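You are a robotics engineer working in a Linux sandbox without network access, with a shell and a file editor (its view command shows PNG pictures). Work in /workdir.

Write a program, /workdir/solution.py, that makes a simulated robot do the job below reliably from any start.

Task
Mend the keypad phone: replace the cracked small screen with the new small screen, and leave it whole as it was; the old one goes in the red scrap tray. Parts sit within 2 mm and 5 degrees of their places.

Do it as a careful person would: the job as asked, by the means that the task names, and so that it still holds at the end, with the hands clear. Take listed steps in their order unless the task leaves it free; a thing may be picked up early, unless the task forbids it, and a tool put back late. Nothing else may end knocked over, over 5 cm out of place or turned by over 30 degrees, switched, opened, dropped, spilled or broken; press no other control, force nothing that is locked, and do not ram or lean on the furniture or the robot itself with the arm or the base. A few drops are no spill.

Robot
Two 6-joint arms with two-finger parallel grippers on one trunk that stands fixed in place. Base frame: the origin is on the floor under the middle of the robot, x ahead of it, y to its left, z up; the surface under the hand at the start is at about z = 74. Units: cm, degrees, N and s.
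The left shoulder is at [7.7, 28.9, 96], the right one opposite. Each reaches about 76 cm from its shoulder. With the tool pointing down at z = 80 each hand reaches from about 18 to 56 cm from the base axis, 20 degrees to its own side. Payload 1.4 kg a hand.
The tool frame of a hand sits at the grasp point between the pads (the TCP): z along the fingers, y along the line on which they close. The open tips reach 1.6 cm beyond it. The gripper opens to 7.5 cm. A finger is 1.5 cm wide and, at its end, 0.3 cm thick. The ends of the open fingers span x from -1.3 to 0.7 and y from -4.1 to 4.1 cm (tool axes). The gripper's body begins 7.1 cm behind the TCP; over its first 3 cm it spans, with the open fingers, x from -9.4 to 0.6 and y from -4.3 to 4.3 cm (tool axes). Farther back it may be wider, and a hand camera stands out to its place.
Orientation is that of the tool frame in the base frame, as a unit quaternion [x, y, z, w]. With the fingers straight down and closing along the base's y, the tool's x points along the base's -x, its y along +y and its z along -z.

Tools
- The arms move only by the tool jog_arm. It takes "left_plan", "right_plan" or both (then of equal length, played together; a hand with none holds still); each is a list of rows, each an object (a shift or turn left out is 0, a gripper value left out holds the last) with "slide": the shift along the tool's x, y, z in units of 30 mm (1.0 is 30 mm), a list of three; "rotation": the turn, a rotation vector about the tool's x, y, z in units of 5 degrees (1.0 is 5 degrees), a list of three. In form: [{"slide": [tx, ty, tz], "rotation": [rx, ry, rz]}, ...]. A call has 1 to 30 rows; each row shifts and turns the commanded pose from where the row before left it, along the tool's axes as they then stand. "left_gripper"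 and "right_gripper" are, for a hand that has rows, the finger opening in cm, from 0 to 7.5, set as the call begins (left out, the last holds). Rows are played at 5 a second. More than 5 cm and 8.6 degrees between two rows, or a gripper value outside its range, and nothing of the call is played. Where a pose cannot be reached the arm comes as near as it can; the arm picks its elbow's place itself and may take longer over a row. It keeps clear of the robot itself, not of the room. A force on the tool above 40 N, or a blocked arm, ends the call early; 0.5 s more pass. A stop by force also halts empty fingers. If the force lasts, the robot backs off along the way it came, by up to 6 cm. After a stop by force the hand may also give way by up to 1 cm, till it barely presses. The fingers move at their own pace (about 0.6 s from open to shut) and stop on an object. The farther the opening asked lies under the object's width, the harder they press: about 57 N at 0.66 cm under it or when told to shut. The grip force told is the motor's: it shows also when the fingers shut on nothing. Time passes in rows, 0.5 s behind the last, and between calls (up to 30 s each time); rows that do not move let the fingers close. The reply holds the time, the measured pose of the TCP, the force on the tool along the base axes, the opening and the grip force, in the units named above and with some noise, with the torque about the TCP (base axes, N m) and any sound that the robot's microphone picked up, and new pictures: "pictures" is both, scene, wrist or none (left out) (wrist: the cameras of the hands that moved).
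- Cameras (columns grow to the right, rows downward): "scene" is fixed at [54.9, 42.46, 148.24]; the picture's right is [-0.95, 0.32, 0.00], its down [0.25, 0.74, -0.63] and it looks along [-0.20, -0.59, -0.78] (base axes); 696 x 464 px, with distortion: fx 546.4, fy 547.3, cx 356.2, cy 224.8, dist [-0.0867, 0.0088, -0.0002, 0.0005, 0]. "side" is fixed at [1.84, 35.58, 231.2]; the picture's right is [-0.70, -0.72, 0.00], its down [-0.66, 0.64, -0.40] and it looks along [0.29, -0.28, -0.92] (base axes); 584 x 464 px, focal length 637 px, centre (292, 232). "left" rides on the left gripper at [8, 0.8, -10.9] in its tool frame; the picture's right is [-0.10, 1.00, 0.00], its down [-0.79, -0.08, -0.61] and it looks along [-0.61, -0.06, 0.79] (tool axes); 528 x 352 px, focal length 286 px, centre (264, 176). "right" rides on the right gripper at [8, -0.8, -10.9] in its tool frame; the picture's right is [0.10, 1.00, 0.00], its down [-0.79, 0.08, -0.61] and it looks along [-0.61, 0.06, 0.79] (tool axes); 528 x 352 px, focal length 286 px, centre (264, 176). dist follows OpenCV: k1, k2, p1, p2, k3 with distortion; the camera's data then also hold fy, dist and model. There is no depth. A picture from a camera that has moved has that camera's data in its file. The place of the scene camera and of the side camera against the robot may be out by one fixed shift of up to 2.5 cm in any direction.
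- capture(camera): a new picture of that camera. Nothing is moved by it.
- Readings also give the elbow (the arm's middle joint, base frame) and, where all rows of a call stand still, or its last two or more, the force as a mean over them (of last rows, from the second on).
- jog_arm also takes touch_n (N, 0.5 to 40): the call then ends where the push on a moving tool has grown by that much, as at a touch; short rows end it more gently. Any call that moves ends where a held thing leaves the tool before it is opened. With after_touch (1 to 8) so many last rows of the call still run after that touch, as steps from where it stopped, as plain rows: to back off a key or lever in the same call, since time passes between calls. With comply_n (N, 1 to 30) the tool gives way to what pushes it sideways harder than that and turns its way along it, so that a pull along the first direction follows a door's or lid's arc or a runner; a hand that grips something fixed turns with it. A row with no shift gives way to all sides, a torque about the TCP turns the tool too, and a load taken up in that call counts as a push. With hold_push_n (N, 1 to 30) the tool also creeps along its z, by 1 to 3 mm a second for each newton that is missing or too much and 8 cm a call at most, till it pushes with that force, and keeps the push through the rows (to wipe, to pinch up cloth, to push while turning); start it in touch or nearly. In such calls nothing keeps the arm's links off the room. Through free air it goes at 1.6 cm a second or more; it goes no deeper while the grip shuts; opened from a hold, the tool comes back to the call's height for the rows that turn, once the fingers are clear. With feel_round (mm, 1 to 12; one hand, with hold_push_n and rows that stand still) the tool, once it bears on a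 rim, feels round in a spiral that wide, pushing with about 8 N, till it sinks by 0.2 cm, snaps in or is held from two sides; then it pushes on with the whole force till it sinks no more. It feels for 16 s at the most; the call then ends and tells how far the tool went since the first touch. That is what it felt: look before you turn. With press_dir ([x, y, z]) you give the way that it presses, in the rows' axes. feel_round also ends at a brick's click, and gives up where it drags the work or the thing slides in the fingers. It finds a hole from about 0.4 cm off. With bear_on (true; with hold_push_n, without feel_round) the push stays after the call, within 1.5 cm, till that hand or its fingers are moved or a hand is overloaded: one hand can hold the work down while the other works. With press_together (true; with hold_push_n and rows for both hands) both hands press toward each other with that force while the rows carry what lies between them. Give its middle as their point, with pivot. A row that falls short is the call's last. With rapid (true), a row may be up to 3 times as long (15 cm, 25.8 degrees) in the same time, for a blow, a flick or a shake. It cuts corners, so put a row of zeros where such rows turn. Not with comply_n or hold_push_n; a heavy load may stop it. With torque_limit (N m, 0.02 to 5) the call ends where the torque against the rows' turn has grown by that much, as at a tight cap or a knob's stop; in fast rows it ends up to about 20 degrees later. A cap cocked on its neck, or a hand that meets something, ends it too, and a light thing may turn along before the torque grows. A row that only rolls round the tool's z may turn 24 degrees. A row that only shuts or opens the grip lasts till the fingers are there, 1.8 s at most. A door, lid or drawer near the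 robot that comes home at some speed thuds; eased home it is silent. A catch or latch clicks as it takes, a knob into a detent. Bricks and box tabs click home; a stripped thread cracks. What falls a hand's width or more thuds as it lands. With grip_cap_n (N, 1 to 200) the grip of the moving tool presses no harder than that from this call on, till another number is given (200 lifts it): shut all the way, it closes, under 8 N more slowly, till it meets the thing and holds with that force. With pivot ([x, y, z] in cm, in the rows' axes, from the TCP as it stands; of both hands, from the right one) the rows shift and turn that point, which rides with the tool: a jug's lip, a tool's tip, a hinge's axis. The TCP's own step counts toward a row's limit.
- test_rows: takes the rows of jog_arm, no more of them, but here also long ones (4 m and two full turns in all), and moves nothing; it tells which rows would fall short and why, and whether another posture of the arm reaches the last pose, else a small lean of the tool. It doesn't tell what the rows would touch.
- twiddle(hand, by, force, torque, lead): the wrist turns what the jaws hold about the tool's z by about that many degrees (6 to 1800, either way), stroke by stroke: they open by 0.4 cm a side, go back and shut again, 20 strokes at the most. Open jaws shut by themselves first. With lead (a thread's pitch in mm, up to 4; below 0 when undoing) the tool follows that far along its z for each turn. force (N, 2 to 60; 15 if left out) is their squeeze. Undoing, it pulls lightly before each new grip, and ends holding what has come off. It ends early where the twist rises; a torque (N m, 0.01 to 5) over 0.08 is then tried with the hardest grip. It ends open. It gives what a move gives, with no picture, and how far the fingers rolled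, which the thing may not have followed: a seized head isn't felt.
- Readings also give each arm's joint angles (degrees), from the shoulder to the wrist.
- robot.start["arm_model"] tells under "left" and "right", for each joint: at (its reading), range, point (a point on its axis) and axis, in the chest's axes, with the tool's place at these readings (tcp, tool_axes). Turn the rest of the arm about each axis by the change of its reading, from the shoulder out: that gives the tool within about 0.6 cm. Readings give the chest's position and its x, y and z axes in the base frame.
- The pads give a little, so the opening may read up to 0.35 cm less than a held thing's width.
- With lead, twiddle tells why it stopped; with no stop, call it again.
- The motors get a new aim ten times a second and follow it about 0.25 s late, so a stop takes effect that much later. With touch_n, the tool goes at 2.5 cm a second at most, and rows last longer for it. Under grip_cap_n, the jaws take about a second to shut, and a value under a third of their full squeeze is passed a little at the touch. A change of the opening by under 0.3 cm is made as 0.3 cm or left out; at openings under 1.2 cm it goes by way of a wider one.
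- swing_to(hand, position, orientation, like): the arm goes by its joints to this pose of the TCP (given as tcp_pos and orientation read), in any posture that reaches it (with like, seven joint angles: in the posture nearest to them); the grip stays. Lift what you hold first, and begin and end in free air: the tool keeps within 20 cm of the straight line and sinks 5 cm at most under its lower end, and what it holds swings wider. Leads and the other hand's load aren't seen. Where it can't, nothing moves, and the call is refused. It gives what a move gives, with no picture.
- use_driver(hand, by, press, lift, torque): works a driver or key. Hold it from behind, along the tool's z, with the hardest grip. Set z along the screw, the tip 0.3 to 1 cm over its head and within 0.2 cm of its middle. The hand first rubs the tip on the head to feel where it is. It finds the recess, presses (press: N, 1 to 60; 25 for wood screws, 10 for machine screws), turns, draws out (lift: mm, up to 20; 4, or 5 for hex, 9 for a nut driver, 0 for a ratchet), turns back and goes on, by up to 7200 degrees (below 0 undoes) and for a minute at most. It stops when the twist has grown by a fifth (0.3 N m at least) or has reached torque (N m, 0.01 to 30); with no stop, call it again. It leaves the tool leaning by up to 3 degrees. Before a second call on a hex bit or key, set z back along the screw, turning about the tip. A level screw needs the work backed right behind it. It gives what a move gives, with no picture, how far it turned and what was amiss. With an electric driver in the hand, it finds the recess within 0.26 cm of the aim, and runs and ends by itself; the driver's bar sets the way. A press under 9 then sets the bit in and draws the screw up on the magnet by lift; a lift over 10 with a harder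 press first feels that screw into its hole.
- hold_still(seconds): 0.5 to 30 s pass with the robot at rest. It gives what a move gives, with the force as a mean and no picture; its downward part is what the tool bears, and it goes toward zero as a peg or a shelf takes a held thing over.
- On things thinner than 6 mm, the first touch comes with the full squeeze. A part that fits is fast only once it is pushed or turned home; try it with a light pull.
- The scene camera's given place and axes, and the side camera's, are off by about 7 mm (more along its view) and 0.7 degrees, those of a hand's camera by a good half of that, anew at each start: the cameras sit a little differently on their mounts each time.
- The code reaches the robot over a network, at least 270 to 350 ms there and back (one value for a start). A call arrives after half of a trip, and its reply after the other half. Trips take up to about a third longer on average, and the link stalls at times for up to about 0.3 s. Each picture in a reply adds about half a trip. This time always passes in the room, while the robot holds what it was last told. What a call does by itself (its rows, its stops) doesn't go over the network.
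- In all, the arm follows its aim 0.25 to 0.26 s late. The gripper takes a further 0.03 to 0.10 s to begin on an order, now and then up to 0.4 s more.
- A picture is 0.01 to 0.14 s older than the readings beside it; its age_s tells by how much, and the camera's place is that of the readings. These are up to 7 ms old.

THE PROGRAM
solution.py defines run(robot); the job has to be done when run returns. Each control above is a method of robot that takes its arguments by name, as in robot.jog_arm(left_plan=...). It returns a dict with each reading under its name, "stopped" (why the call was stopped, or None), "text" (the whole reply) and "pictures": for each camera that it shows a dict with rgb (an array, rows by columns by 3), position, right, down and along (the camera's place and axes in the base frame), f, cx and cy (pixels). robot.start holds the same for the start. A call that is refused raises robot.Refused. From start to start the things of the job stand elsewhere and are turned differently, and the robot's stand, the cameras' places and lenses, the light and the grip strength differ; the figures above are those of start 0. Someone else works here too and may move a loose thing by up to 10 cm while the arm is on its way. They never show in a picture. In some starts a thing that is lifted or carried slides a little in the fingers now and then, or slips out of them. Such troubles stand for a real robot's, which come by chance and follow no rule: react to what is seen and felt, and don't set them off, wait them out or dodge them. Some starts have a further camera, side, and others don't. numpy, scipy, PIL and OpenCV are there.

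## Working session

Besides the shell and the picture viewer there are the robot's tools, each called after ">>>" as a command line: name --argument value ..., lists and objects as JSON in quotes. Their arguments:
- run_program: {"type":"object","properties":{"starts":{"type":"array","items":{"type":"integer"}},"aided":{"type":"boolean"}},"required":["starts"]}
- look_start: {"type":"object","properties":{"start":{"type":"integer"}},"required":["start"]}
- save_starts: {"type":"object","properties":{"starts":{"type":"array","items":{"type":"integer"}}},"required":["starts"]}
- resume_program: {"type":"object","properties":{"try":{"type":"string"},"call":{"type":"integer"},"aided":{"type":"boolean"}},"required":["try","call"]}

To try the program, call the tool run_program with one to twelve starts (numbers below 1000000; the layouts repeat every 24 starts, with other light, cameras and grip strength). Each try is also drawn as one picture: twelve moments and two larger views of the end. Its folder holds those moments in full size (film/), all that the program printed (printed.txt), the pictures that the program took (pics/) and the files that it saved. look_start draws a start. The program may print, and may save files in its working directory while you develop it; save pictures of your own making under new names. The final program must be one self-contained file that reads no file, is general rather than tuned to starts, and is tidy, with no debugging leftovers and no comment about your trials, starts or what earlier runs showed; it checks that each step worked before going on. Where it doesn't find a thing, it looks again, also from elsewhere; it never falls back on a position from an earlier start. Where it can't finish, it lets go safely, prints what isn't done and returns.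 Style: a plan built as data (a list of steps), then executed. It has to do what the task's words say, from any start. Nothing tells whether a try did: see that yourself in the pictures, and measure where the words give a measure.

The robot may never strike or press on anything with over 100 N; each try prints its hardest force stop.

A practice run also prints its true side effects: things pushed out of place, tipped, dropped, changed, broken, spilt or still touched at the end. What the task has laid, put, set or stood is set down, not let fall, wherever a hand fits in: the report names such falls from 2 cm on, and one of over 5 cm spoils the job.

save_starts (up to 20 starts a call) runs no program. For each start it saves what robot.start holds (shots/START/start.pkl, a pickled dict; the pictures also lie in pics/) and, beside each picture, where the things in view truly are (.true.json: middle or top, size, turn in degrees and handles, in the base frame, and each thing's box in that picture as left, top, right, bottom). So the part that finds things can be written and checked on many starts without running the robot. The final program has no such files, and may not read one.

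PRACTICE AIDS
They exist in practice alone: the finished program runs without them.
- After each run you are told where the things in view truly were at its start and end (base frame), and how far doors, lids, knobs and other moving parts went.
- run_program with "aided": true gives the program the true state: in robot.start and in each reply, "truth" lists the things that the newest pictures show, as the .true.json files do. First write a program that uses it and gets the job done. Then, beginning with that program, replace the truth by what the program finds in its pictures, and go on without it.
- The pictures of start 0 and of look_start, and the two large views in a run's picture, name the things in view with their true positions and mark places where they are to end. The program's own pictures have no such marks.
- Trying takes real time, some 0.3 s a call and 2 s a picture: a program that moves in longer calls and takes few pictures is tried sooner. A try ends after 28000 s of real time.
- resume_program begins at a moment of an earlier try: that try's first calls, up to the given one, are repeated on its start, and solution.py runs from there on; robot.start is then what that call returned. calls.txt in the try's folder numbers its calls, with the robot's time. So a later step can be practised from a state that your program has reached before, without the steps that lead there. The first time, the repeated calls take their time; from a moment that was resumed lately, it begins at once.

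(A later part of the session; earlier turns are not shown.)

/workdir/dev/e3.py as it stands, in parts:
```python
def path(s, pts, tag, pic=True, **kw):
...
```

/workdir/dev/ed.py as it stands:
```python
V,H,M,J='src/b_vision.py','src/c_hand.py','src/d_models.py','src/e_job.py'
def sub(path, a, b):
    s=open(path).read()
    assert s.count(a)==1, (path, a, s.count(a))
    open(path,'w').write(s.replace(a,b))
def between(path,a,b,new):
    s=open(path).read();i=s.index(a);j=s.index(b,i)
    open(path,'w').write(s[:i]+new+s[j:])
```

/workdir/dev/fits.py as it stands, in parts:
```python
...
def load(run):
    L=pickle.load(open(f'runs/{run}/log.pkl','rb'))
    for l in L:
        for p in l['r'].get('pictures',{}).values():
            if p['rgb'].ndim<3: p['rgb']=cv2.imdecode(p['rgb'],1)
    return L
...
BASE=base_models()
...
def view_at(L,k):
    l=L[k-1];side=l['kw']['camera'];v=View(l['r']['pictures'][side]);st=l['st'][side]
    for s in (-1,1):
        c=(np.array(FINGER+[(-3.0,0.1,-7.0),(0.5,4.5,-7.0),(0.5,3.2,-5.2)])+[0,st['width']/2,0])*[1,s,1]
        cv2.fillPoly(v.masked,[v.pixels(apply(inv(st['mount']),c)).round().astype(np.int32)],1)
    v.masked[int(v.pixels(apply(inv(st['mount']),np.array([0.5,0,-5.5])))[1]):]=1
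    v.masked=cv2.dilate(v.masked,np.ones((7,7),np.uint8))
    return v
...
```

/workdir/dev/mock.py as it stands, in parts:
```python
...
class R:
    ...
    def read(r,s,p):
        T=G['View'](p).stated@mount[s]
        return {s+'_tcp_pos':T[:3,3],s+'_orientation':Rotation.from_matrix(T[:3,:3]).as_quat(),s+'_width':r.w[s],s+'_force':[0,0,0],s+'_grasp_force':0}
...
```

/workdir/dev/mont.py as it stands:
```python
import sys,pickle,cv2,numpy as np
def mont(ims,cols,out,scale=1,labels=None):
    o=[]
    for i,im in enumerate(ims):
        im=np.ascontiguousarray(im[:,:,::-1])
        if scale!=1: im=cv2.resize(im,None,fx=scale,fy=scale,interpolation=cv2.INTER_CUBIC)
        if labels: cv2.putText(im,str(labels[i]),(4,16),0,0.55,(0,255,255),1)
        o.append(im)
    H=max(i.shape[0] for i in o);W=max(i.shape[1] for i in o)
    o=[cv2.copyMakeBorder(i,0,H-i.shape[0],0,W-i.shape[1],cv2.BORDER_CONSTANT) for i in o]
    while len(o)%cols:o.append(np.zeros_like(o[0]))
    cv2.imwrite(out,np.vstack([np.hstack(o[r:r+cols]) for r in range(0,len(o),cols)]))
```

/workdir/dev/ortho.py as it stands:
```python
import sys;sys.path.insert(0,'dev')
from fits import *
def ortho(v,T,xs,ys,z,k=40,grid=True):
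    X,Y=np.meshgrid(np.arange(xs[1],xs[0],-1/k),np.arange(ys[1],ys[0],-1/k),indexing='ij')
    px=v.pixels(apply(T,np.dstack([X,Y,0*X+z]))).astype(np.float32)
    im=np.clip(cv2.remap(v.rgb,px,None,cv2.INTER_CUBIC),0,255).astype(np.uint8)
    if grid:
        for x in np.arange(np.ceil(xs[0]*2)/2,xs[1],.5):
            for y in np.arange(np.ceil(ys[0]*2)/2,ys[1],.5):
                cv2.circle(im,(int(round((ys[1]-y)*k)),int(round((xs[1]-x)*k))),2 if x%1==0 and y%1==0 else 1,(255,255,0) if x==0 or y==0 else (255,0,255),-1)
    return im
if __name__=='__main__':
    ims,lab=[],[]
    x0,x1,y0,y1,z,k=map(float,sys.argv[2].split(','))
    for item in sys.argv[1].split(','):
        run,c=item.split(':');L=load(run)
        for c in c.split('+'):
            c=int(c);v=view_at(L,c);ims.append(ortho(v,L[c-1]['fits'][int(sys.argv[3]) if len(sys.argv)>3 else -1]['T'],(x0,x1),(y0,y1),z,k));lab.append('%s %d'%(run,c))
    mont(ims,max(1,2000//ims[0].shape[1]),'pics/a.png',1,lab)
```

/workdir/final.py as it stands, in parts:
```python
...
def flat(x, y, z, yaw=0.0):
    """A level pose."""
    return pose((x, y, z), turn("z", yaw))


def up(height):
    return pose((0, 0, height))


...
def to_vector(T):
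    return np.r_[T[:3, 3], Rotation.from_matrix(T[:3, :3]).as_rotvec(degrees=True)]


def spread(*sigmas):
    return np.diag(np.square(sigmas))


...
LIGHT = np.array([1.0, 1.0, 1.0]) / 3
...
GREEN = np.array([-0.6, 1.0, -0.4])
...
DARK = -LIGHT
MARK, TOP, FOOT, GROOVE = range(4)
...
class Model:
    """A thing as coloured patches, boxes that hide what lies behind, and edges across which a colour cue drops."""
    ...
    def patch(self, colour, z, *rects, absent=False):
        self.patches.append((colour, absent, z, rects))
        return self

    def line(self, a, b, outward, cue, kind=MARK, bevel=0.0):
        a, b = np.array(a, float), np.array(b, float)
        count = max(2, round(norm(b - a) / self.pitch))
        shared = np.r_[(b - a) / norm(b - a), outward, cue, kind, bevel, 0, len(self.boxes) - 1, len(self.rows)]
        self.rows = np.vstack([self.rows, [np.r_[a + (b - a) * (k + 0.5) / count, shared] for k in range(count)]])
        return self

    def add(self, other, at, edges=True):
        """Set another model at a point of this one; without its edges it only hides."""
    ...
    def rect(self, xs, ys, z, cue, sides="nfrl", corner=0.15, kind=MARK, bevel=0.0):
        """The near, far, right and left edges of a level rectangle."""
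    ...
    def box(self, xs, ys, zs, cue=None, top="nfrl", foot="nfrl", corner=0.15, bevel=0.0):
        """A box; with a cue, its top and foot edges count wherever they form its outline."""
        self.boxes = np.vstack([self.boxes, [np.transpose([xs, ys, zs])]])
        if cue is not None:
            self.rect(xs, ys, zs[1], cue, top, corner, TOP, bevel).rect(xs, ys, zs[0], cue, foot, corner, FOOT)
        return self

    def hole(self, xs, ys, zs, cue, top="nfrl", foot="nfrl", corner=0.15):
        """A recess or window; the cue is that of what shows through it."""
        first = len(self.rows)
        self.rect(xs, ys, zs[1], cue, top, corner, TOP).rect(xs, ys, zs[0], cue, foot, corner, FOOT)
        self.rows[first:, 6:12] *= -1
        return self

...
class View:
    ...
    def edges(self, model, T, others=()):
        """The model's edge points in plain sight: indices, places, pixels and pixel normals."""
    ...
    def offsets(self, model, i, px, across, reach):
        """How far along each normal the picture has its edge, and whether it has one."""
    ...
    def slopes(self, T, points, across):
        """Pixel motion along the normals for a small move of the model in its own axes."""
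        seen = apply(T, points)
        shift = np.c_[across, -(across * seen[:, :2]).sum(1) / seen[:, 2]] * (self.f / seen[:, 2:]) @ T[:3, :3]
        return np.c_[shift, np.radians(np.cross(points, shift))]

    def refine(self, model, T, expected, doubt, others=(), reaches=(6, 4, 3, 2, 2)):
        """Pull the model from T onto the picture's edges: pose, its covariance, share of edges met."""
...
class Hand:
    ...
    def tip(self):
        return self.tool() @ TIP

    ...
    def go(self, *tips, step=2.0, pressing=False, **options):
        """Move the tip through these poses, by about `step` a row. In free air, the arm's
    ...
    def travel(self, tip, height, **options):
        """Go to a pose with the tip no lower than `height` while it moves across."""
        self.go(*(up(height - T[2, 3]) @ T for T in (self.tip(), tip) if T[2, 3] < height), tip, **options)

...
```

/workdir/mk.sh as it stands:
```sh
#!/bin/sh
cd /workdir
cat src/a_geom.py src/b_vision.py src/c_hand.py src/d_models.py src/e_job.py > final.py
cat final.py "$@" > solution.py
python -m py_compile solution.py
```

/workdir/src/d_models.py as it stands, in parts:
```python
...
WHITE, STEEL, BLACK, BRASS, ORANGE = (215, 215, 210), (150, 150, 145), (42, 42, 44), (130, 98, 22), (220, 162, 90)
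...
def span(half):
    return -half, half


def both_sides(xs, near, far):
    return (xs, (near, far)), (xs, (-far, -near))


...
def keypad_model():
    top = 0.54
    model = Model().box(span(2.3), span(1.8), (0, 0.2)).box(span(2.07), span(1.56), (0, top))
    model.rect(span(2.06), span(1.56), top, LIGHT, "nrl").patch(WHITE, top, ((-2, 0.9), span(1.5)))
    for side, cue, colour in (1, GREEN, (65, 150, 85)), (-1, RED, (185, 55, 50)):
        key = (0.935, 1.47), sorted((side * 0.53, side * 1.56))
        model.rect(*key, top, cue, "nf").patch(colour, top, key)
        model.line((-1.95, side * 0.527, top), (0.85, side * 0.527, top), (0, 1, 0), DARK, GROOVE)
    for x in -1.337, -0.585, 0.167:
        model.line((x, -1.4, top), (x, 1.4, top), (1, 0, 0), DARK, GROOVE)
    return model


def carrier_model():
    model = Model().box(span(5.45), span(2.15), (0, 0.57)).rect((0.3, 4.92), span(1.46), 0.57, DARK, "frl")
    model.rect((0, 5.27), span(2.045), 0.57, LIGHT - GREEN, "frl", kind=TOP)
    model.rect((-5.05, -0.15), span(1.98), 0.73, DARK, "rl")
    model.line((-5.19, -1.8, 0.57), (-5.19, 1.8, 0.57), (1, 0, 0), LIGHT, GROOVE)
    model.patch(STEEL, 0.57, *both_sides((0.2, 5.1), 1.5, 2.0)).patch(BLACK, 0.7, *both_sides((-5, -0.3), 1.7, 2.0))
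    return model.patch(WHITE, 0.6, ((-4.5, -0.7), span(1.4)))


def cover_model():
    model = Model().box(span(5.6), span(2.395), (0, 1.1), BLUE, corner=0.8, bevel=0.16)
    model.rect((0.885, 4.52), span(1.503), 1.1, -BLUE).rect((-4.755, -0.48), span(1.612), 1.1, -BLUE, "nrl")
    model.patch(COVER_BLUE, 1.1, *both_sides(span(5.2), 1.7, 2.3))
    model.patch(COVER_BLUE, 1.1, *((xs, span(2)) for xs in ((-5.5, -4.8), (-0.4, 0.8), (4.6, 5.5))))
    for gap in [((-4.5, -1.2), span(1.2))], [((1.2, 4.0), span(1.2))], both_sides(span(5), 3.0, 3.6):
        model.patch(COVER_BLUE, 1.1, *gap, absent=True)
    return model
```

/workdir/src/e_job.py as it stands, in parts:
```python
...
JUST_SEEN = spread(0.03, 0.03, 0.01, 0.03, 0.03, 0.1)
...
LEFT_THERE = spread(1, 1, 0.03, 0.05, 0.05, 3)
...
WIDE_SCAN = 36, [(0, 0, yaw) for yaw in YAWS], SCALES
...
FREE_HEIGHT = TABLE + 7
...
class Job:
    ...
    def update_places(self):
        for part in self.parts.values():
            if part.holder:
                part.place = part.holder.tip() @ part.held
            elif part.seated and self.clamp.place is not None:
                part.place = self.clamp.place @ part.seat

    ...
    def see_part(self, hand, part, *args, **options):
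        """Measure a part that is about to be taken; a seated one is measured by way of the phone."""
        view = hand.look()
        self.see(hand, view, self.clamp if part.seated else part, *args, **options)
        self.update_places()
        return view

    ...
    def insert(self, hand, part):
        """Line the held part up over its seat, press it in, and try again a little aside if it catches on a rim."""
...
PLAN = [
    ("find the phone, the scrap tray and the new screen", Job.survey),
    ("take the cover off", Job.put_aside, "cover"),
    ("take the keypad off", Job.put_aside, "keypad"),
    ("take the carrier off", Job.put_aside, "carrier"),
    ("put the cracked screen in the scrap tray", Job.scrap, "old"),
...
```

```bash
cd /workdir && cat dev/fits.py; cat dev/shares.py; cat dev/cedges4.py | head -40
```

```text
import sys,pickle
sys.path.insert(0,'dev')
from mont import mont
for f in ('a_geom','b_vision','c_hand','d_models'): exec(open(f'src/{f}.py').read())
def load(run):
    L=pickle.load(open(f'runs/{run}/log.pkl','rb'))
    for l in L:
        for p in l['r'].get('pictures',{}).values():
            if p['rgb'].ndim<3: p['rgb']=cv2.imdecode(p['rgb'],1)
    return L
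def base_models(): return {'phone':clamp_model(),'scrap tray':tray_model(),'cracked screen':screen_model(CRACKED_GLASS),'new screen':screen_model(GOOD_GLASS),'carrier':carrier_model().add(keypad_model(),(-2.6,0,0.6)),'cover':cover_model(),'keypad':keypad_model()}
BASE=base_models()
def model_of(made,base=BASE):
    m=Model()
    for n,at,e in made: m.add(base[n],at,e)
    return m
def view_at(L,k):
    l=L[k-1];side=l['kw']['camera'];v=View(l['r']['pictures'][side]);st=l['st'][side]
    for s in (-1,1):
        c=(np.array(FINGER+[(-3.0,0.1,-7.0),(0.5,4.5,-7.0),(0.5,3.2,-5.2)])+[0,st['width']/2,0])*[1,s,1]
        cv2.fillPoly(v.masked,[v.pixels(apply(inv(st['mount']),c)).round().astype(np.int32)],1)
    v.masked[int(v.pixels(apply(inv(st['mount']),np.array([0.5,0,-5.5])))[1]):]=1
    v.masked=cv2.dilate(v.masked,np.ones((7,7),np.uint8))
    return v
def draw(v,fits,k=3):
    im=cv2.resize(np.clip(v.rgb,0,255).astype(np.uint8),None,fx=k,fy=k,interpolation=cv2.INTER_CUBIC)
    for f in fits:
        m=model_of(f['made']);others=[(model_of(a),T) for a,T in f['others']]
        i,P,px,n=v.edges(m,f['T'],others)
        if len(i)==0: continue
        d,ok=v.offsets(m,i,px,n,2)
        for u,dd,o in zip(px,d,ok):
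            p=(u+.5)*k-.5
            cv2.circle(im,tuple((p*8).astype(int)),10,(255,0,255) if not o else (0,255,0) if abs(dd)<.8 else (255,0,0),-1,cv2.LINE_AA,3)
    return im
if __name__=='__main__':
    ims,lab=[],[]
    y0,y1,x0,x1=map(int,sys.argv[2].split(','))
    k=int(sys.argv[3]) if len(sys.argv)>3 else 3
    for item in sys.argv[1].split(','):
        run,c=item.split(':');L=load(run)
        for c in c.split('+'):
            c=int(c);v=view_at(L,c)
            fits=L[c-1]['fits']; last={}
            for f in fits: last[f['made'][0][0]]=f
            ims.append(draw(v,last.values(),k)[y0*k:y1*k,x0*k:x1*k]);lab.append('%s %d %s'%(run,c,np.round([f['share'] for f in fits],2)))
    mont(ims,max(1,2000//((x1-x0)*k)),'pics/a.png',1,lab)
import sys,glob,pickle,numpy as np,collections
np.set_printoptions(precision=2,suppress=True,linewidth=170)
S=collections.defaultdict(dict)
for pre in sys.argv[1:]:
  for f in sorted(glob.glob(f'runs/{pre}*/log.pkl')):
    L=pickle.load(open(f,'rb')); run=f.split('/')[1]
    for k,l in enumerate(L,1):
        by=collections.defaultdict(list)
        for x in l['fits']:
            name=x['made'][0][0]; side=l['kw'].get('camera')
            held=side and name!='phone' and name!='scrap tray' and abs(l['st'][side]['width']-{'cover':4.7,'carrier':3.96}.get(name,3.1))<.2
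            by[name+(' held' if held else '')].append(x['share'])
        for n,v in by.items(): S[n].setdefault(run,[]).append((max(v),k))
for n,d in S.items():
    allv=np.array([v for vs in d.values() for v,k in vs])
    worst=sorted((round(float(np.percentile([v for v,k in vs],20)),2),r[:3]+'_'+r[9:]) for r,vs in d.items())[:5]
    print('%-20s'%n,len(allv),np.percentile(allv,[1,5,25,50]),worst)
import sys,glob,collections;sys.path.insert(0,'dev')
from fits import *
np.set_printoptions(precision=3,suppress=True,linewidth=170)
R=collections.defaultdict(list)
for pre in '026','032':
  for f in sorted(glob.glob(f'runs/{pre}*/log.pkl')):
    run=f.split('/')[1];L=load(run)
    for k,l in enumerate(L,1):
        if l['call']!='capture' or not l['fits'] or k%2: continue
        x=l['fits'][0];name=x['made'][0][0];side=l['kw']['camera']
        if name in('cover','new screen') and abs(l['st'][side]['width']-{'cover':4.7}.get(name,3.1))<.15 and x['share']>.5:
            T,_,s=view_at(L,k).refine(BASE[name],x['T'],x['T'],spread(0.2, 0.1, 0.2, 0.2, 0.6, 0.2),reaches=(4,3,2,2))
            R[name].append((x['share'],s,*to_vector(inv(x['T'])@T)))
for k,a in R.items():
    a=np.array(a);print(k,len(a),'logged',np.percentile(a[:,0],[0,1,5,50]),'plain',np.percentile(a[:,1],[0,1,5,50]),'\n  shift mean',a[:,2:8].mean(0),'sd',a[:,2:8].std(0))
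```

```bash
cd /workdir && sed -i "s/'carrier':carrier_model().add(keypad_model(),(-2.6,0,0.6))/'carrier':carrier_model()/" dev/fits.py && python dev/fits.py 041_start1:57+85+103+126+131+75 10,250,140,400 2
```

```text
(no output)
```

View /workdir/pics/a.png

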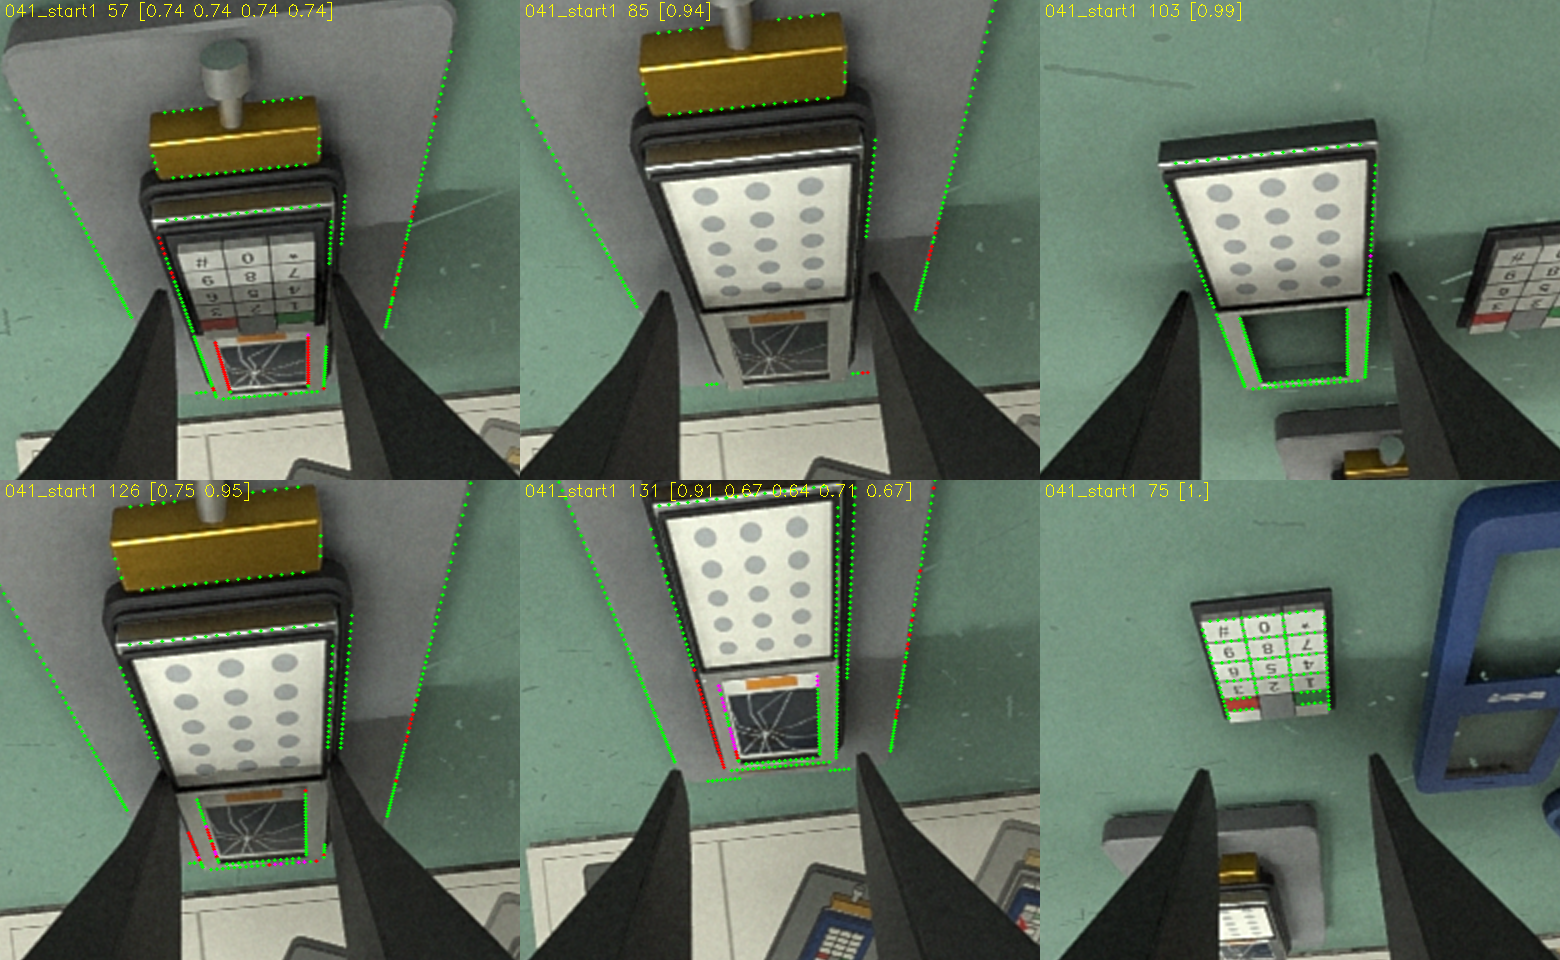

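```bash
cd /workdir && python dev/ortho.py 041_start1:99+101+103+90,041_start0:104+106 -6,6,-2.6,2.6,0.6,60 0
```

```text
(no output)
```

View /workdir/pics/a.png

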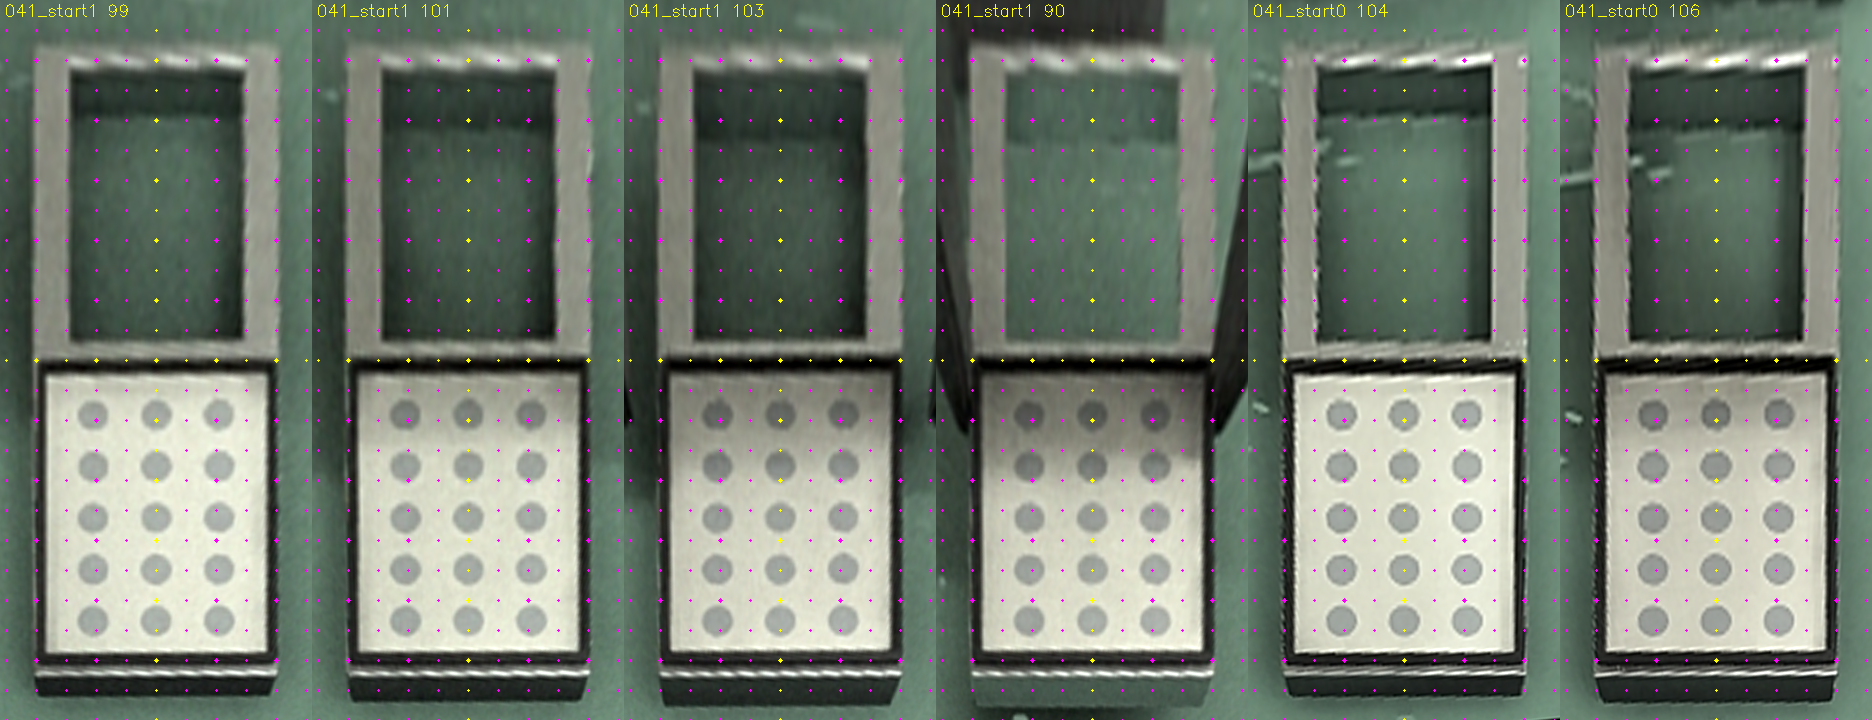

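```bash
cd /workdir && python - <<'EOF'
exec(open('dev/ed.py').read())
between(M, 'def carrier_model', 'def cover_model', '''def carrier_model():
    """The steel carrier, with the keys' contact domes on a white sheet in a black frame."""
    model = Model().box(span(5.45), span(2.15), (0, 0.57)).rect((0.3, 4.92), span(1.46), 0.57, DARK, "nfrl")
    model.rect((0, 5.27), span(2.045), 0.57, LIGHT - GREEN, "frl", kind=TOP)
    model.rect((-5.05, -0.15), span(1.98), 0.73, DARK, "frl").hole((-4.96, -0.24), span(1.86), (0.6, 0.75), LIGHT)
    model.line((-5.19, -1.8, 0.57), (-5.19, 1.8, 0.57), (1, 0, 0), LIGHT, GROOVE)
    for x in np.linspace(-4.31, -0.89, 5):
        for y in -1.05, 0, 1.05:
            model.rect(np.add(x, span(0.245)), np.add(y, span(0.245)), 0.6, DARK)
    model.patch(STEEL, 0.57, *both_sides((0.2, 5.1), 1.5, 2.0)).patch(BLACK, 0.7, *both_sides((-5, -0.3), 1.7, 2.0))
    return model.patch(WHITE, 0.6, ((-4.5, -0.7), span(1.4)))


''')
EOF
cat > dev/edgestat.py <<'EOF'
# per-edge residuals of one model over logged pictures: python dev/edgestat.py NAME PREFIX...
import sys,glob,collections;sys.path.insert(0,'dev')
from fits import *
np.set_printoptions(precision=3,suppress=True,linewidth=190)
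name=sys.argv[1];m=BASE[name]
R=collections.defaultdict(lambda:collections.defaultdict(list));S=collections.defaultdict(list)
for pre in sys.argv[2:]:
  for f in sorted(glob.glob(f'runs/{pre}*/log.pkl')):
    run=f.split('/')[1];L=load(run)
    for k,l in enumerate(L,1):
        fs=[x for x in l['fits'] if x['made'][0][0]==name]
        if l['call']!='capture' or not fs: continue
        x=max(fs,key=lambda x:x['share'])
        if x['share']<.6: continue
        ph=[y for y in l['fits'] if y['made'][0][0]=='phone']
        over=bool(ph) and np.abs((inv(ph[-1]['T'])@x['T'])[1,3])<2
        v=view_at(L,k)
        T,_,s=v.refine(m,x['T'],x['T'],spread(.5,.5,.5,.3,.6,.5),reaches=(8,6,4,3,2,2))
        sit='phone' if over else 'mat'
        S[sit].append((s,*to_vector(inv(x['T'])@T)))
        i,P,px,n=v.edges(m,T);d,ok=v.offsets(m,i,px,n,2)
        J=v.slopes(T,P,n);per=np.abs((J[:,:3]*np.sign(m.outward[i]*[1,1,0])).sum(1))
        for e in np.unique(m.edge[i]):
            w=m.edge[i]==e
            R[e][sit].append((np.mean(ok[w]&(np.abs(d[w])<.8)),np.median(d[w&ok]) if (w&ok).any() else np.nan,per[w].mean()))
for sit,a in S.items():
    a=np.array(a);print(sit,len(a),'share',np.percentile(a[:,0],[0,5,50]),'shift',a[:,1:].mean(0),'sd',a[:,1:].std(0))
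small=collections.defaultdict(list)
for e in sorted(R):
    w=m.edge==e
    if w.sum()<=2:
        for sit,a in R[e].items(): small[tuple(m.outward[w][0]),sit]+=a
        continue
    print('%4d at %s out %s k%d'%(e,m.at[w].mean(0),m.outward[w][0][:2].astype(int),m.kind[w][0]),' | '.join('%s n%d met %.2f off %.2f+-%.2f px (%.3f cm)'%(sit,len(a),np.mean(np.array(a)[:,0]),np.nanmean(np.array(a)[:,1]),np.nanstd(np.array(a)[:,1]),np.nanmean(np.array(a)[:,1]/np.array(a)[:,2])) for sit,a in sorted(R[e].items())))
for k,a in sorted(small.items()):
    a=np.array(a);print('small',np.array(k[0]),k[1],len(a),'met %.2f off %.2f+-%.2f (%.3f cm)'%(a[:,0].mean(),np.nanmean(a[:,1]),np.nanstd(a[:,1]),np.nanmean(a[:,1]/a[:,2])))
EOF
python dev/edgestat.py carrier 041
```

```text
mat 27 share [0.526 0.796 0.96 ] shift [ 0.144  0.007 -0.086 -0.092 -0.726 -0.061] sd [0.222 0.015 0.119 0.066 0.859 0.189]
phone 39 share [0.337 0.491 0.902] shift [ 0.118 -0.003 -0.087  0.022 -0.543  0.168] sd [0.151 0.015 0.121 0.082 0.528 0.284]
   0 at [ 0.3  -0.    0.57] out [-1  0] k0 mat n27 met 0.77 off -0.55+-0.49 px (-0.054 cm) | phone n39 met 0.55 off -0.80+-0.41 px (-0.083 cm)
  13 at [ 4.92 -0.    0.57] out [1 0] k0 mat n27 met 1.00 off -0.26+-0.13 px (-0.041 cm) | phone n39 met 0.99 off -0.28+-0.18 px (-0.045 cm)
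  26 at [ 2.61 -1.46  0.57] out [ 0 -1] k0 mat n27 met 0.73 off -0.22+-0.69 px (-0.015 cm) | phone n39 met 0.81 off -0.06+-0.51 px (-0.004 cm)
  48 at [2.61 1.46 0.57] out [0 1] k0 mat n27 met 0.96 off 0.00+-0.22 px (-0.000 cm) | phone n39 met 0.93 off 0.09+-0.33 px (0.006 cm)
  70 at [ 5.27 -0.    0.57] out [1 0] k1 mat n27 met 0.94 off -0.07+-0.13 px (-0.011 cm) | phone n39 met 0.77 off -0.25+-0.16 px (-0.042 cm)
  89 at [ 2.635 -2.045  0.57 ] out [ 0 -1] k1 mat n27 met 0.81 off 0.03+-0.53 px (0.002 cm) | phone n39 met 0.50 off 0.18+-0.62 px (0.012 cm)
 114 at [2.635 2.045 0.57 ] out [0 1] k1 mat n27 met 0.97 off 0.05+-0.18 px (0.003 cm) | phone n39 met 0.92 off 0.00+-0.29 px (0.000 cm)
 139 at [-0.15 -0.    0.73] out [1 0] k0 mat n27 met 0.96 off 0.41+-0.11 px (0.038 cm) | phone n39 met 0.93 off 0.37+-0.28 px (0.037 cm)
 157 at [-2.6  -1.98  0.73] out [ 0 -1] k0 mat n27 met 0.94 off -0.00+-0.33 px (-0.000 cm) | phone n39 met 0.89 off 0.10+-0.44 px (0.005 cm)
 180 at [-2.6   1.98  0.73] out [0 1] k0 mat n27 met 0.94 off 0.02+-0.23 px (0.001 cm) | phone n39 met 0.75 off -0.15+-0.41 px (-0.007 cm)
 203 at [-4.96 -0.    0.75] out [1 0] k1 mat n27 met 1.00 off -0.10+-0.08 px (-0.005 cm) | phone n39 met 0.90 off -0.05+-0.53 px (-0.002 cm)
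 298 at [-0.24 -0.    0.6 ] out [-1  0] k2 mat n27 met 0.98 off -0.22+-0.21 px (-0.020 cm) | phone n39 met 0.97 off -0.20+-0.14 px (-0.020 cm)
 315 at [-2.6  -1.86  0.6 ] out [0 1] k2 mat n27 met 0.99 off 0.34+-0.19 px (0.016 cm) | phone n39 met 0.97 off 0.26+-0.28 px (0.012 cm)
 337 at [-2.6   1.86  0.6 ] out [ 0 -1] k2 mat n27 met 1.00 off 0.37+-0.10 px (0.017 cm) | phone n39 met 0.95 off 0.22+-0.48 px (0.010 cm)
 359 at [-5.19  0.    0.57] out [1 0] k3 mat n27 met 1.00 off 0.25+-0.10 px (0.012 cm) | phone n39 met 1.00 off 0.17+-0.08 px (0.009 cm)
small [-1.  0.  0.] mat 405 met 0.98 off 0.16+-0.34 (0.009 cm)
small [-1.  0.  0.] phone 585 met 0.92 off 0.20+-0.38 (0.013 cm)
small [ 0. -1.  0.] mat 405 met 1.00 off -0.00+-0.15 (-0.000 cm)
small [ 0. -1.  0.] phone 585 met 0.92 off -0.02+-0.38 (-0.001 cm)
small [0. 1. 0.] mat 405 met 0.99 off 0.04+-0.19 (0.002 cm)
small [0. 1. 0.] phone 585 met 0.91 off 0.01+-0.39 (-0.000 cm)
small [1. 0. 0.] mat 405 met 0.97 off -0.08+-0.31 (-0.005 cm)
small [1. 0. 0.] phone 585 met 0.88 off -0.09+-0.32 (-0.006 cm)
```

```bash
cd /workdir && python - <<'EOF'
exec(open('dev/ed.py').read())
sub(M,'.rect((0.3, 4.92), span(1.46), 0.57, DARK, "nfrl")','.rect((0.3, 4.88), span(1.46), 0.57, DARK, "f")')
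sub(M,'model.rect((-5.05, -0.15), span(1.98), 0.73, DARK, "frl").hole((-4.96, -0.24), span(1.86), (0.6, 0.75), LIGHT)','model.rect((-5.05, -0.11), span(1.98), 0.73, DARK, "frl").hole((-4.96, -0.22), span(1.845), (0.6, 0.75), LIGHT)')
sub(M,'model.line((-5.19, -1.8, 0.57), (-5.19, 1.8, 0.57)','model.line((-5.18, -1.8, 0.57), (-5.18, 1.8, 0.57)')
sub(M,'Model().box(span(2.3), span(1.8), (0, 0.2))','Model().box(span(2.3), span(1.8), (0, 0.3))')
EOF
cat > dev/window.py <<'EOF'
# dev only: at which heights do the fingers catch what, on the seated keypad?
def probe(j):
    part, hand = j.parts['keypad'], j.worker
    j.update_places()
    hand.travel(up(3.5) @ part.place @ part.grip, FREE_HEIGHT, grip=4.7)
    j.see_part(hand, part, LEFT_THERE, WIDE_SCAN)
    hand.go(up(1.2) @ part.place @ part.grip, step=0.6)
    j.see_part(hand, part, JUST_SEEN)
    out = []
    for z in np.arange(0.72, 0.1, -0.04):
        grip = flat(-0.4, 0, z)
        hand.go(up(0.4) @ part.place @ grip, part.place @ grip, step=0.4)
        j.see_part(hand, part, JUST_SEEN)
        at = (inv(part.place) @ hand.tip())[:3, 3]
        hand.grip(0, grip_cap_n=30)
        out.append((round(float(at[2]), 2), round(float(at[1]), 2), hand.width))
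        hand.grip(4.7)
    print(sorted(out))
PLAN[2:] = [('probe', probe)]
TRIES = 1
EOF
./mk.sh dev/spy.py dev/window.py && echo ok
```

```text
ok
```

>>> run_program --starts '[0,1,2,3]'

```text
start 0: the program ran to its end; ended at 194 s after 113 calls; force stops 0; side effects: none; picture: runs/042_start0/film.png
truly, at the start (base frame, cm): new small screen middle [45.9, 14.4, 75.3], turned -119.0 degrees; steel carrier middle [51.0, -6.0, 76.9], turned -90.0 degrees; keypad middle [48.4, -6.0, 77.4], turned -90.0 degrees; keypad phone body middle [51.0, -6.0, 76.3], turned -90.0 degrees; blue phone cover middle [51.0, -6.0, 77.0], turned -90.0 degrees; cracked small screen middle [53.6, -6.0, 76.8], turned -90.0 degrees; red scrap tray top [51.7, -27.1, 74.4], turned -114.0 degrees; blue parts tray middle [45.9, 14.4, 74.5], turned -119.0 degrees; red scrap tray middle [51.7, -27.1, 74.5], turned -114.0 degrees; phone clamp middle [51.0, -6.0, 75.2], turned -90.0 degrees
truly, at the end (base frame, cm): new small screen middle [45.9, 14.4, 75.3], turned -119.0 degrees; steel carrier middle [51.0, -6.0, 76.9], turned -90.0 degrees; keypad middle [48.4, -6.0, 77.4], turned -90.0 degrees; keypad phone body middle [51.0, -6.0, 76.3], turned -90.0 degrees; blue phone cover middle [35.6, -14.9, 74.5], turned -90.0 degrees; cracked small screen middle [53.6, -6.0, 76.8], turned -90.0 degrees; red scrap tray top [51.7, -27.1, 74.4], turned -114.0 degrees; blue parts tray middle [45.9, 14.4, 74.5], turned -119.0 degrees; red scrap tray middle [51.7, -27.1, 74.5], turned -114.0 degrees; phone clamp middle [51.0, -6.0, 75.2], turned -90.0 degrees
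[(0.08, -0.0, 3.95), (0.15, 0.09, 3.85), (0.22, -0.07, 3.95), (0.23, 0.06, 3.85), (0.25, 0.07, 3.5), (0.36, 0.01, 2.97), (0.36, 0.02, 3.5), (0.38, 0.01, 2.97), (0.44, 0.05, 2.97), (0.46, -0.01, 2.97), (0.5, -0.03, 2.97), (0.56, -0.1, 2.97), (0.6, 0.01, 2.97), (0.64, 0.1, 2.97), (0.69, 0.08, 0.03), (0.7, 0.06, 2.97)]
The phone is mended.

start 1: the program ran to its end; ended at 112 s after 66 calls; force stops 0; side effects: none; picture: runs/042_start1/film.png
truly, at the start (base frame, cm): new small screen middle [45.0, 26.5, 75.3], turned -55.0 degrees; steel carrier middle [51.0, 4.0, 76.9], turned -90.0 degrees; keypad middle [48.4, 4.0, 77.4], turned -90.0 degrees; keypad phone body middle [51.0, 4.0, 76.3], turned -90.0 degrees; blue phone cover middle [51.0, 4.0, 77.0], turned -90.0 degrees; cracked small screen middle [53.6, 4.0, 76.8], turned -90.0 degrees; red scrap tray top [49.3, -20.8, 74.4], turned -79.0 degrees; blue parts tray middle [45.0, 26.5, 74.5], turned -55.0 degrees; phone clamp middle [51.0, 4.0, 75.2], turned -90.0 degrees; red scrap tray middle [49.3, -20.8, 74.5], turned -79.0 degrees
truly, at the end (base frame, cm): new small screen middle [45.0, 26.5, 75.3], turned -55.0 degrees; steel carrier middle [51.0, 4.0, 76.9], turned -90.0 degrees; keypad middle [48.5, 4.0, 77.5], turned -91.0 degrees; keypad phone body middle [51.0, 4.0, 76.3], turned -90.0 degrees; blue phone cover middle [35.8, 14.3, 74.5], turned -89.0 degrees; cracked small screen middle [53.6, 4.0, 76.8], turned -90.0 degrees; red scrap tray top [49.3, -20.8, 74.4], turned -79.0 degrees; blue parts tray middle [45.0, 26.5, 74.5], turned -55.0 degrees; red scrap tray middle [49.3, -20.8, 74.5], turned -79.0 degrees; phone clamp middle [51.0, 4.0, 75.2], turned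 -90.0 degrees
probe: the phone is not where it was
Not done: probe

start 2: the program ran to its end; ended at 192 s after 107 calls; force stops 0; side effects: none; picture: runs/042_start2/film.png
truly, at the start (base frame, cm): new small screen middle [48.9, 16.2, 75.3], turned -94.0 degrees; steel carrier middle [51.0, -6.0, 76.9], turned -90.0 degrees; keypad middle [48.4, -6.0, 77.4], turned -90.0 degrees; keypad phone body middle [51.0, -6.0, 76.3], turned -90.0 degrees; blue phone cover middle [51.0, -6.0, 77.0], turned -90.0 degrees; cracked small screen middle [53.6, -6.0, 76.8], turned -90.0 degrees; red scrap tray top [50.2, -19.7, 74.4], turned -78.0 degrees; red scrap tray middle [50.2, -19.7, 74.5], turned -78.0 degrees; blue parts tray middle [48.9, 16.2, 74.5], turned -94.0 degrees; phone clamp middle [51.0, -6.0, 75.2], turned -90.0 degrees
truly, at the end (base frame, cm): new small screen middle [48.9, 16.2, 75.3], turned -94.0 degrees; steel carrier middle [51.0, -6.0, 76.9], turned -90.0 degrees; keypad middle [48.4, -6.0, 77.4], turned -90.0 degrees; keypad phone body middle [51.0, -6.0, 76.3], turned -90.0 degrees; blue phone cover middle [35.8, -15.0, 74.5], turned -89.0 degrees; cracked small screen middle [53.6, -6.0, 76.8], turned -90.0 degrees; red scrap tray top [50.2, -19.7, 74.4], turned -78.0 degrees; red scrap tray middle [50.2, -19.7, 74.5], turned -78.0 degrees; blue parts tray middle [48.9, 16.2, 74.5], turned -94.0 degrees; phone clamp middle [51.0, -6.0, 75.2], turned -90.0 degrees
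[(0.13, -0.04, 3.88), (0.14, -0.04, 3.88), (0.23, -0.19, 3.71), (0.26, 0.02, 3.5), (0.32, 0.05, 3.5), (0.36, -0.06, 2.99), (0.37, 0.03, 2.99), (0.42, -0.0, 2.99), (0.49, -0.03, 2.99), (0.5, 0.03, 2.99), (0.51, -0.01, 2.99), (0.61, 0.03, 2.99), (0.63, -0.08, 0.0), (0.67, 0.07, 0.0), (0.68, -0.08, 0.0), (0.87, 0.11, 0.0)]
The phone is mended.

start 3: the program ran to its end; ended at 180 s after 109 calls; force stops 0; side effects: none; picture: runs/042_start3/film.png
truly, at the start (base frame, cm): new small screen middle [50.0, 12.0, 75.3], turned -100.0 degrees; steel carrier middle [51.0, -6.0, 76.9], turned -90.0 degrees; keypad middle [48.4, -6.0, 77.4], turned -90.0 degrees; keypad phone body middle [51.0, -6.0, 76.3], turned -90.0 degrees; blue phone cover middle [51.0, -6.0, 77.0], turned -90.0 degrees; cracked small screen middle [53.6, -6.0, 76.8], turned -90.0 degrees; red scrap tray top [55.5, -26.9, 74.4], turned -91.0 degrees; red scrap tray middle [55.5, -26.9, 74.5], turned -91.0 degrees; phone clamp middle [51.0, -6.0, 75.2], turned -90.0 degrees; blue parts tray middle [50.0, 12.0, 74.5], turned -100.0 degrees
truly, at the end (base frame, cm): new small screen middle [50.0, 12.0, 75.3], turned -100.0 degrees; steel carrier middle [51.0, -6.0, 76.9], turned -90.0 degrees; keypad middle [48.4, -6.0, 77.4], turned -90.0 degrees; keypad phone body middle [51.0, -6.0, 76.3], turned -90.0 degrees; blue phone cover middle [35.5, -14.4, 74.5], turned -90.0 degrees; cracked small screen middle [53.6, -6.0, 76.8], turned -90.0 degrees; red scrap tray top [55.5, -26.9, 74.4], turned -91.0 degrees; red scrap tray middle [55.5, -26.9, 74.5], turned -91.0 degrees; blue parts tray middle [50.0, 12.0, 74.5], turned -100.0 degrees; phone clamp middle [51.0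, -6.0, 75.2], turned -90.0 degrees
[(0.12, -0.08, 3.85), (0.16, -0.02, 3.85), (0.25, 0.01, 3.85), (0.26, 0.01, 3.5), (0.27, -0.05, 3.48), (0.28, -0.04, 2.99), (0.35, 0.06, 2.99), (0.43, -0.06, 2.99), (0.43, 0.01, 2.99), (0.47, -0.03, 2.99), (0.48, 0.0, 2.99), (0.51, 0.02, 2.97), (0.52, -0.09, 2.97), (0.65, 0.1, 0.0), (0.7, 0.09, 2.97), (0.81, -0.01, 0.0)]
The phone is mended.
```

```bash
cd /workdir && tail -22 runs/042_start1/trace.txt | cut -c1-170; python dev/fits.py 042_start1:52+56+60+64 10,250,140,400 2
```

```text
#31 see phone 0.93  tip/cover [-0.03 -0.04 -0.03] 
#32 grip 4.69 42.6
#33    TEXT ['heard: pop'] [1.2, -0.7, -1.5]
#34 held cover 0.99  [ 0.04 -0.02  0.16 -0.23 -0.44  0.09] w 4.69 
#34 == set_down left cover 
#36 held cover 0.99  [ 0.05 -0.02  0.16 -0.27 -0.35  0.04] w 4.69 
#37    TEXT ['stopped in row 10 (left hand): the force on the tool changed by as much as was asked; the '] [-0.1, 0.9, 0.6]
#38 held cover 0.99  [ 0.06 -0.02  0.16 -0.32 -0.22  0.02] w 4.69 
#43 see cover 1.00 tip [-0.08 -0.12  3.24  0.28  0.39 -0.  ] at [36.46 13.88 73.99 -0.    0.   -0.13] 
#45 see phone 0.89  at [51.52  3.58 74.   -0.02  0.01 -0.75] 
#47 see phone 0.89  
#49 see phone 0.89  
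#50 grip 2.98 26.3
#53 see phone 0.89  
#54 grip 2.98 26.9
#57 see phone 0.87  
#58    TEXT ['stopped in row 3 (left hand): the held thing left the tool; the commanded pose is now the '] [-0.6, 0.2, -0.5]
#58 grip 0.0 31.9
#61 see phone 0.87  
#62 grip 2.98 26.6
#65 see phone 0.47  
#65 !!TROUBLE the phone is not where it wasTraceback (most recent call last):
  File "/workdir/dev/fits.py", line 43, in <module>
    c=int(c);v=view_at(L,c)
               ~~~~~~~^^^^^
  File "/workdir/dev/fits.py", line 18, in view_at
    l=L[k-1];side=l['kw']['camera'];v=View(l['r']['pictures'][side]);st=l['st'][side]
                  ~~~~~~~^^^^^^^^^^
KeyError: 'camera'
```

View /workdir/pics/a.png

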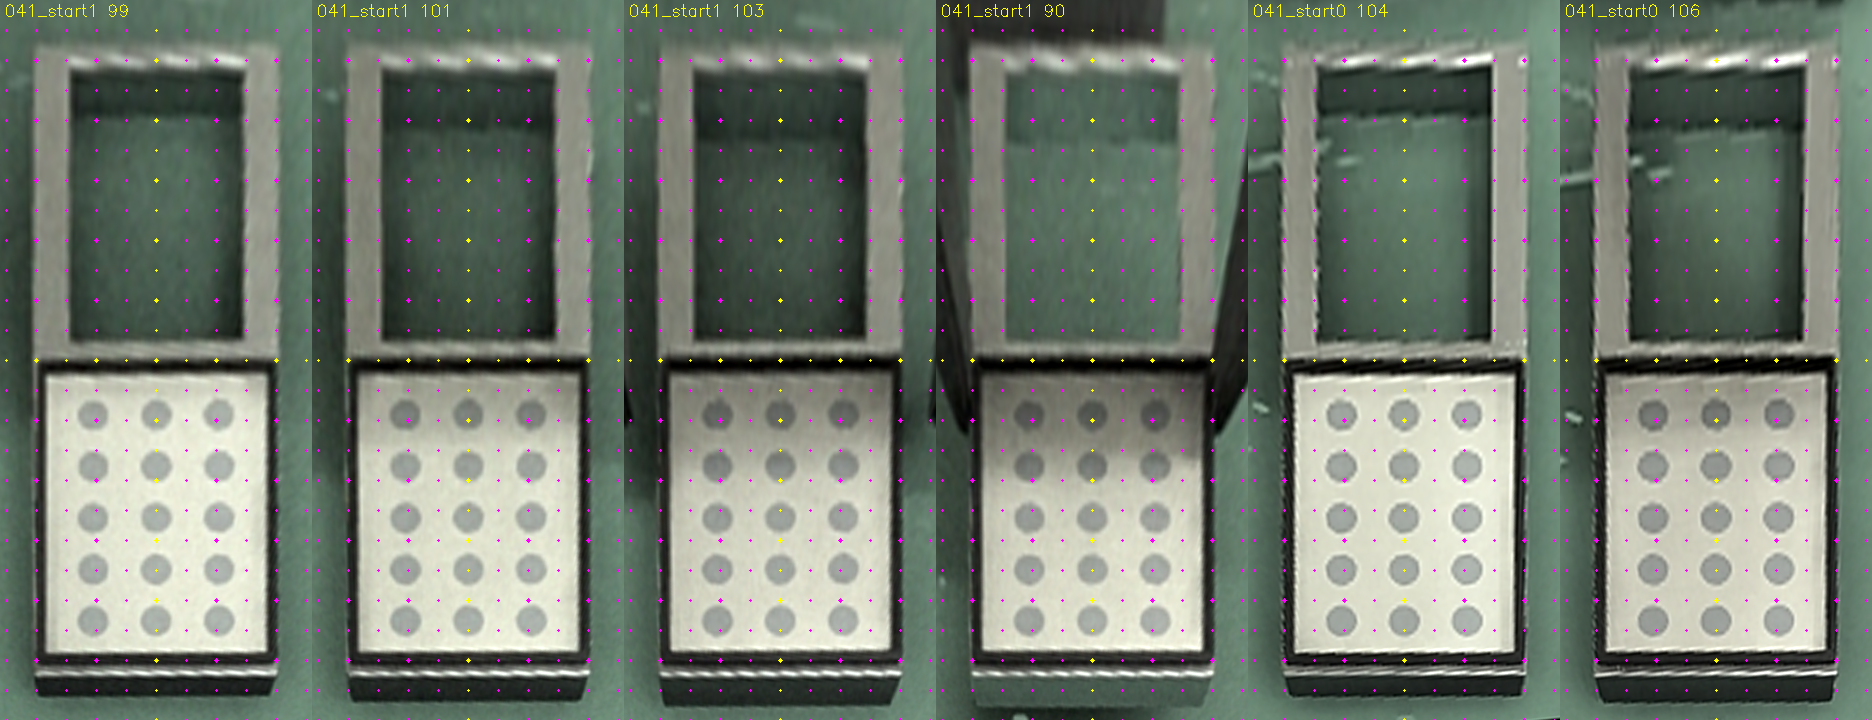

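```bash
cd /workdir && python dev/fits.py 042_start1:47+61+65 10,250,140,400 2
```

```text
(no output)
```

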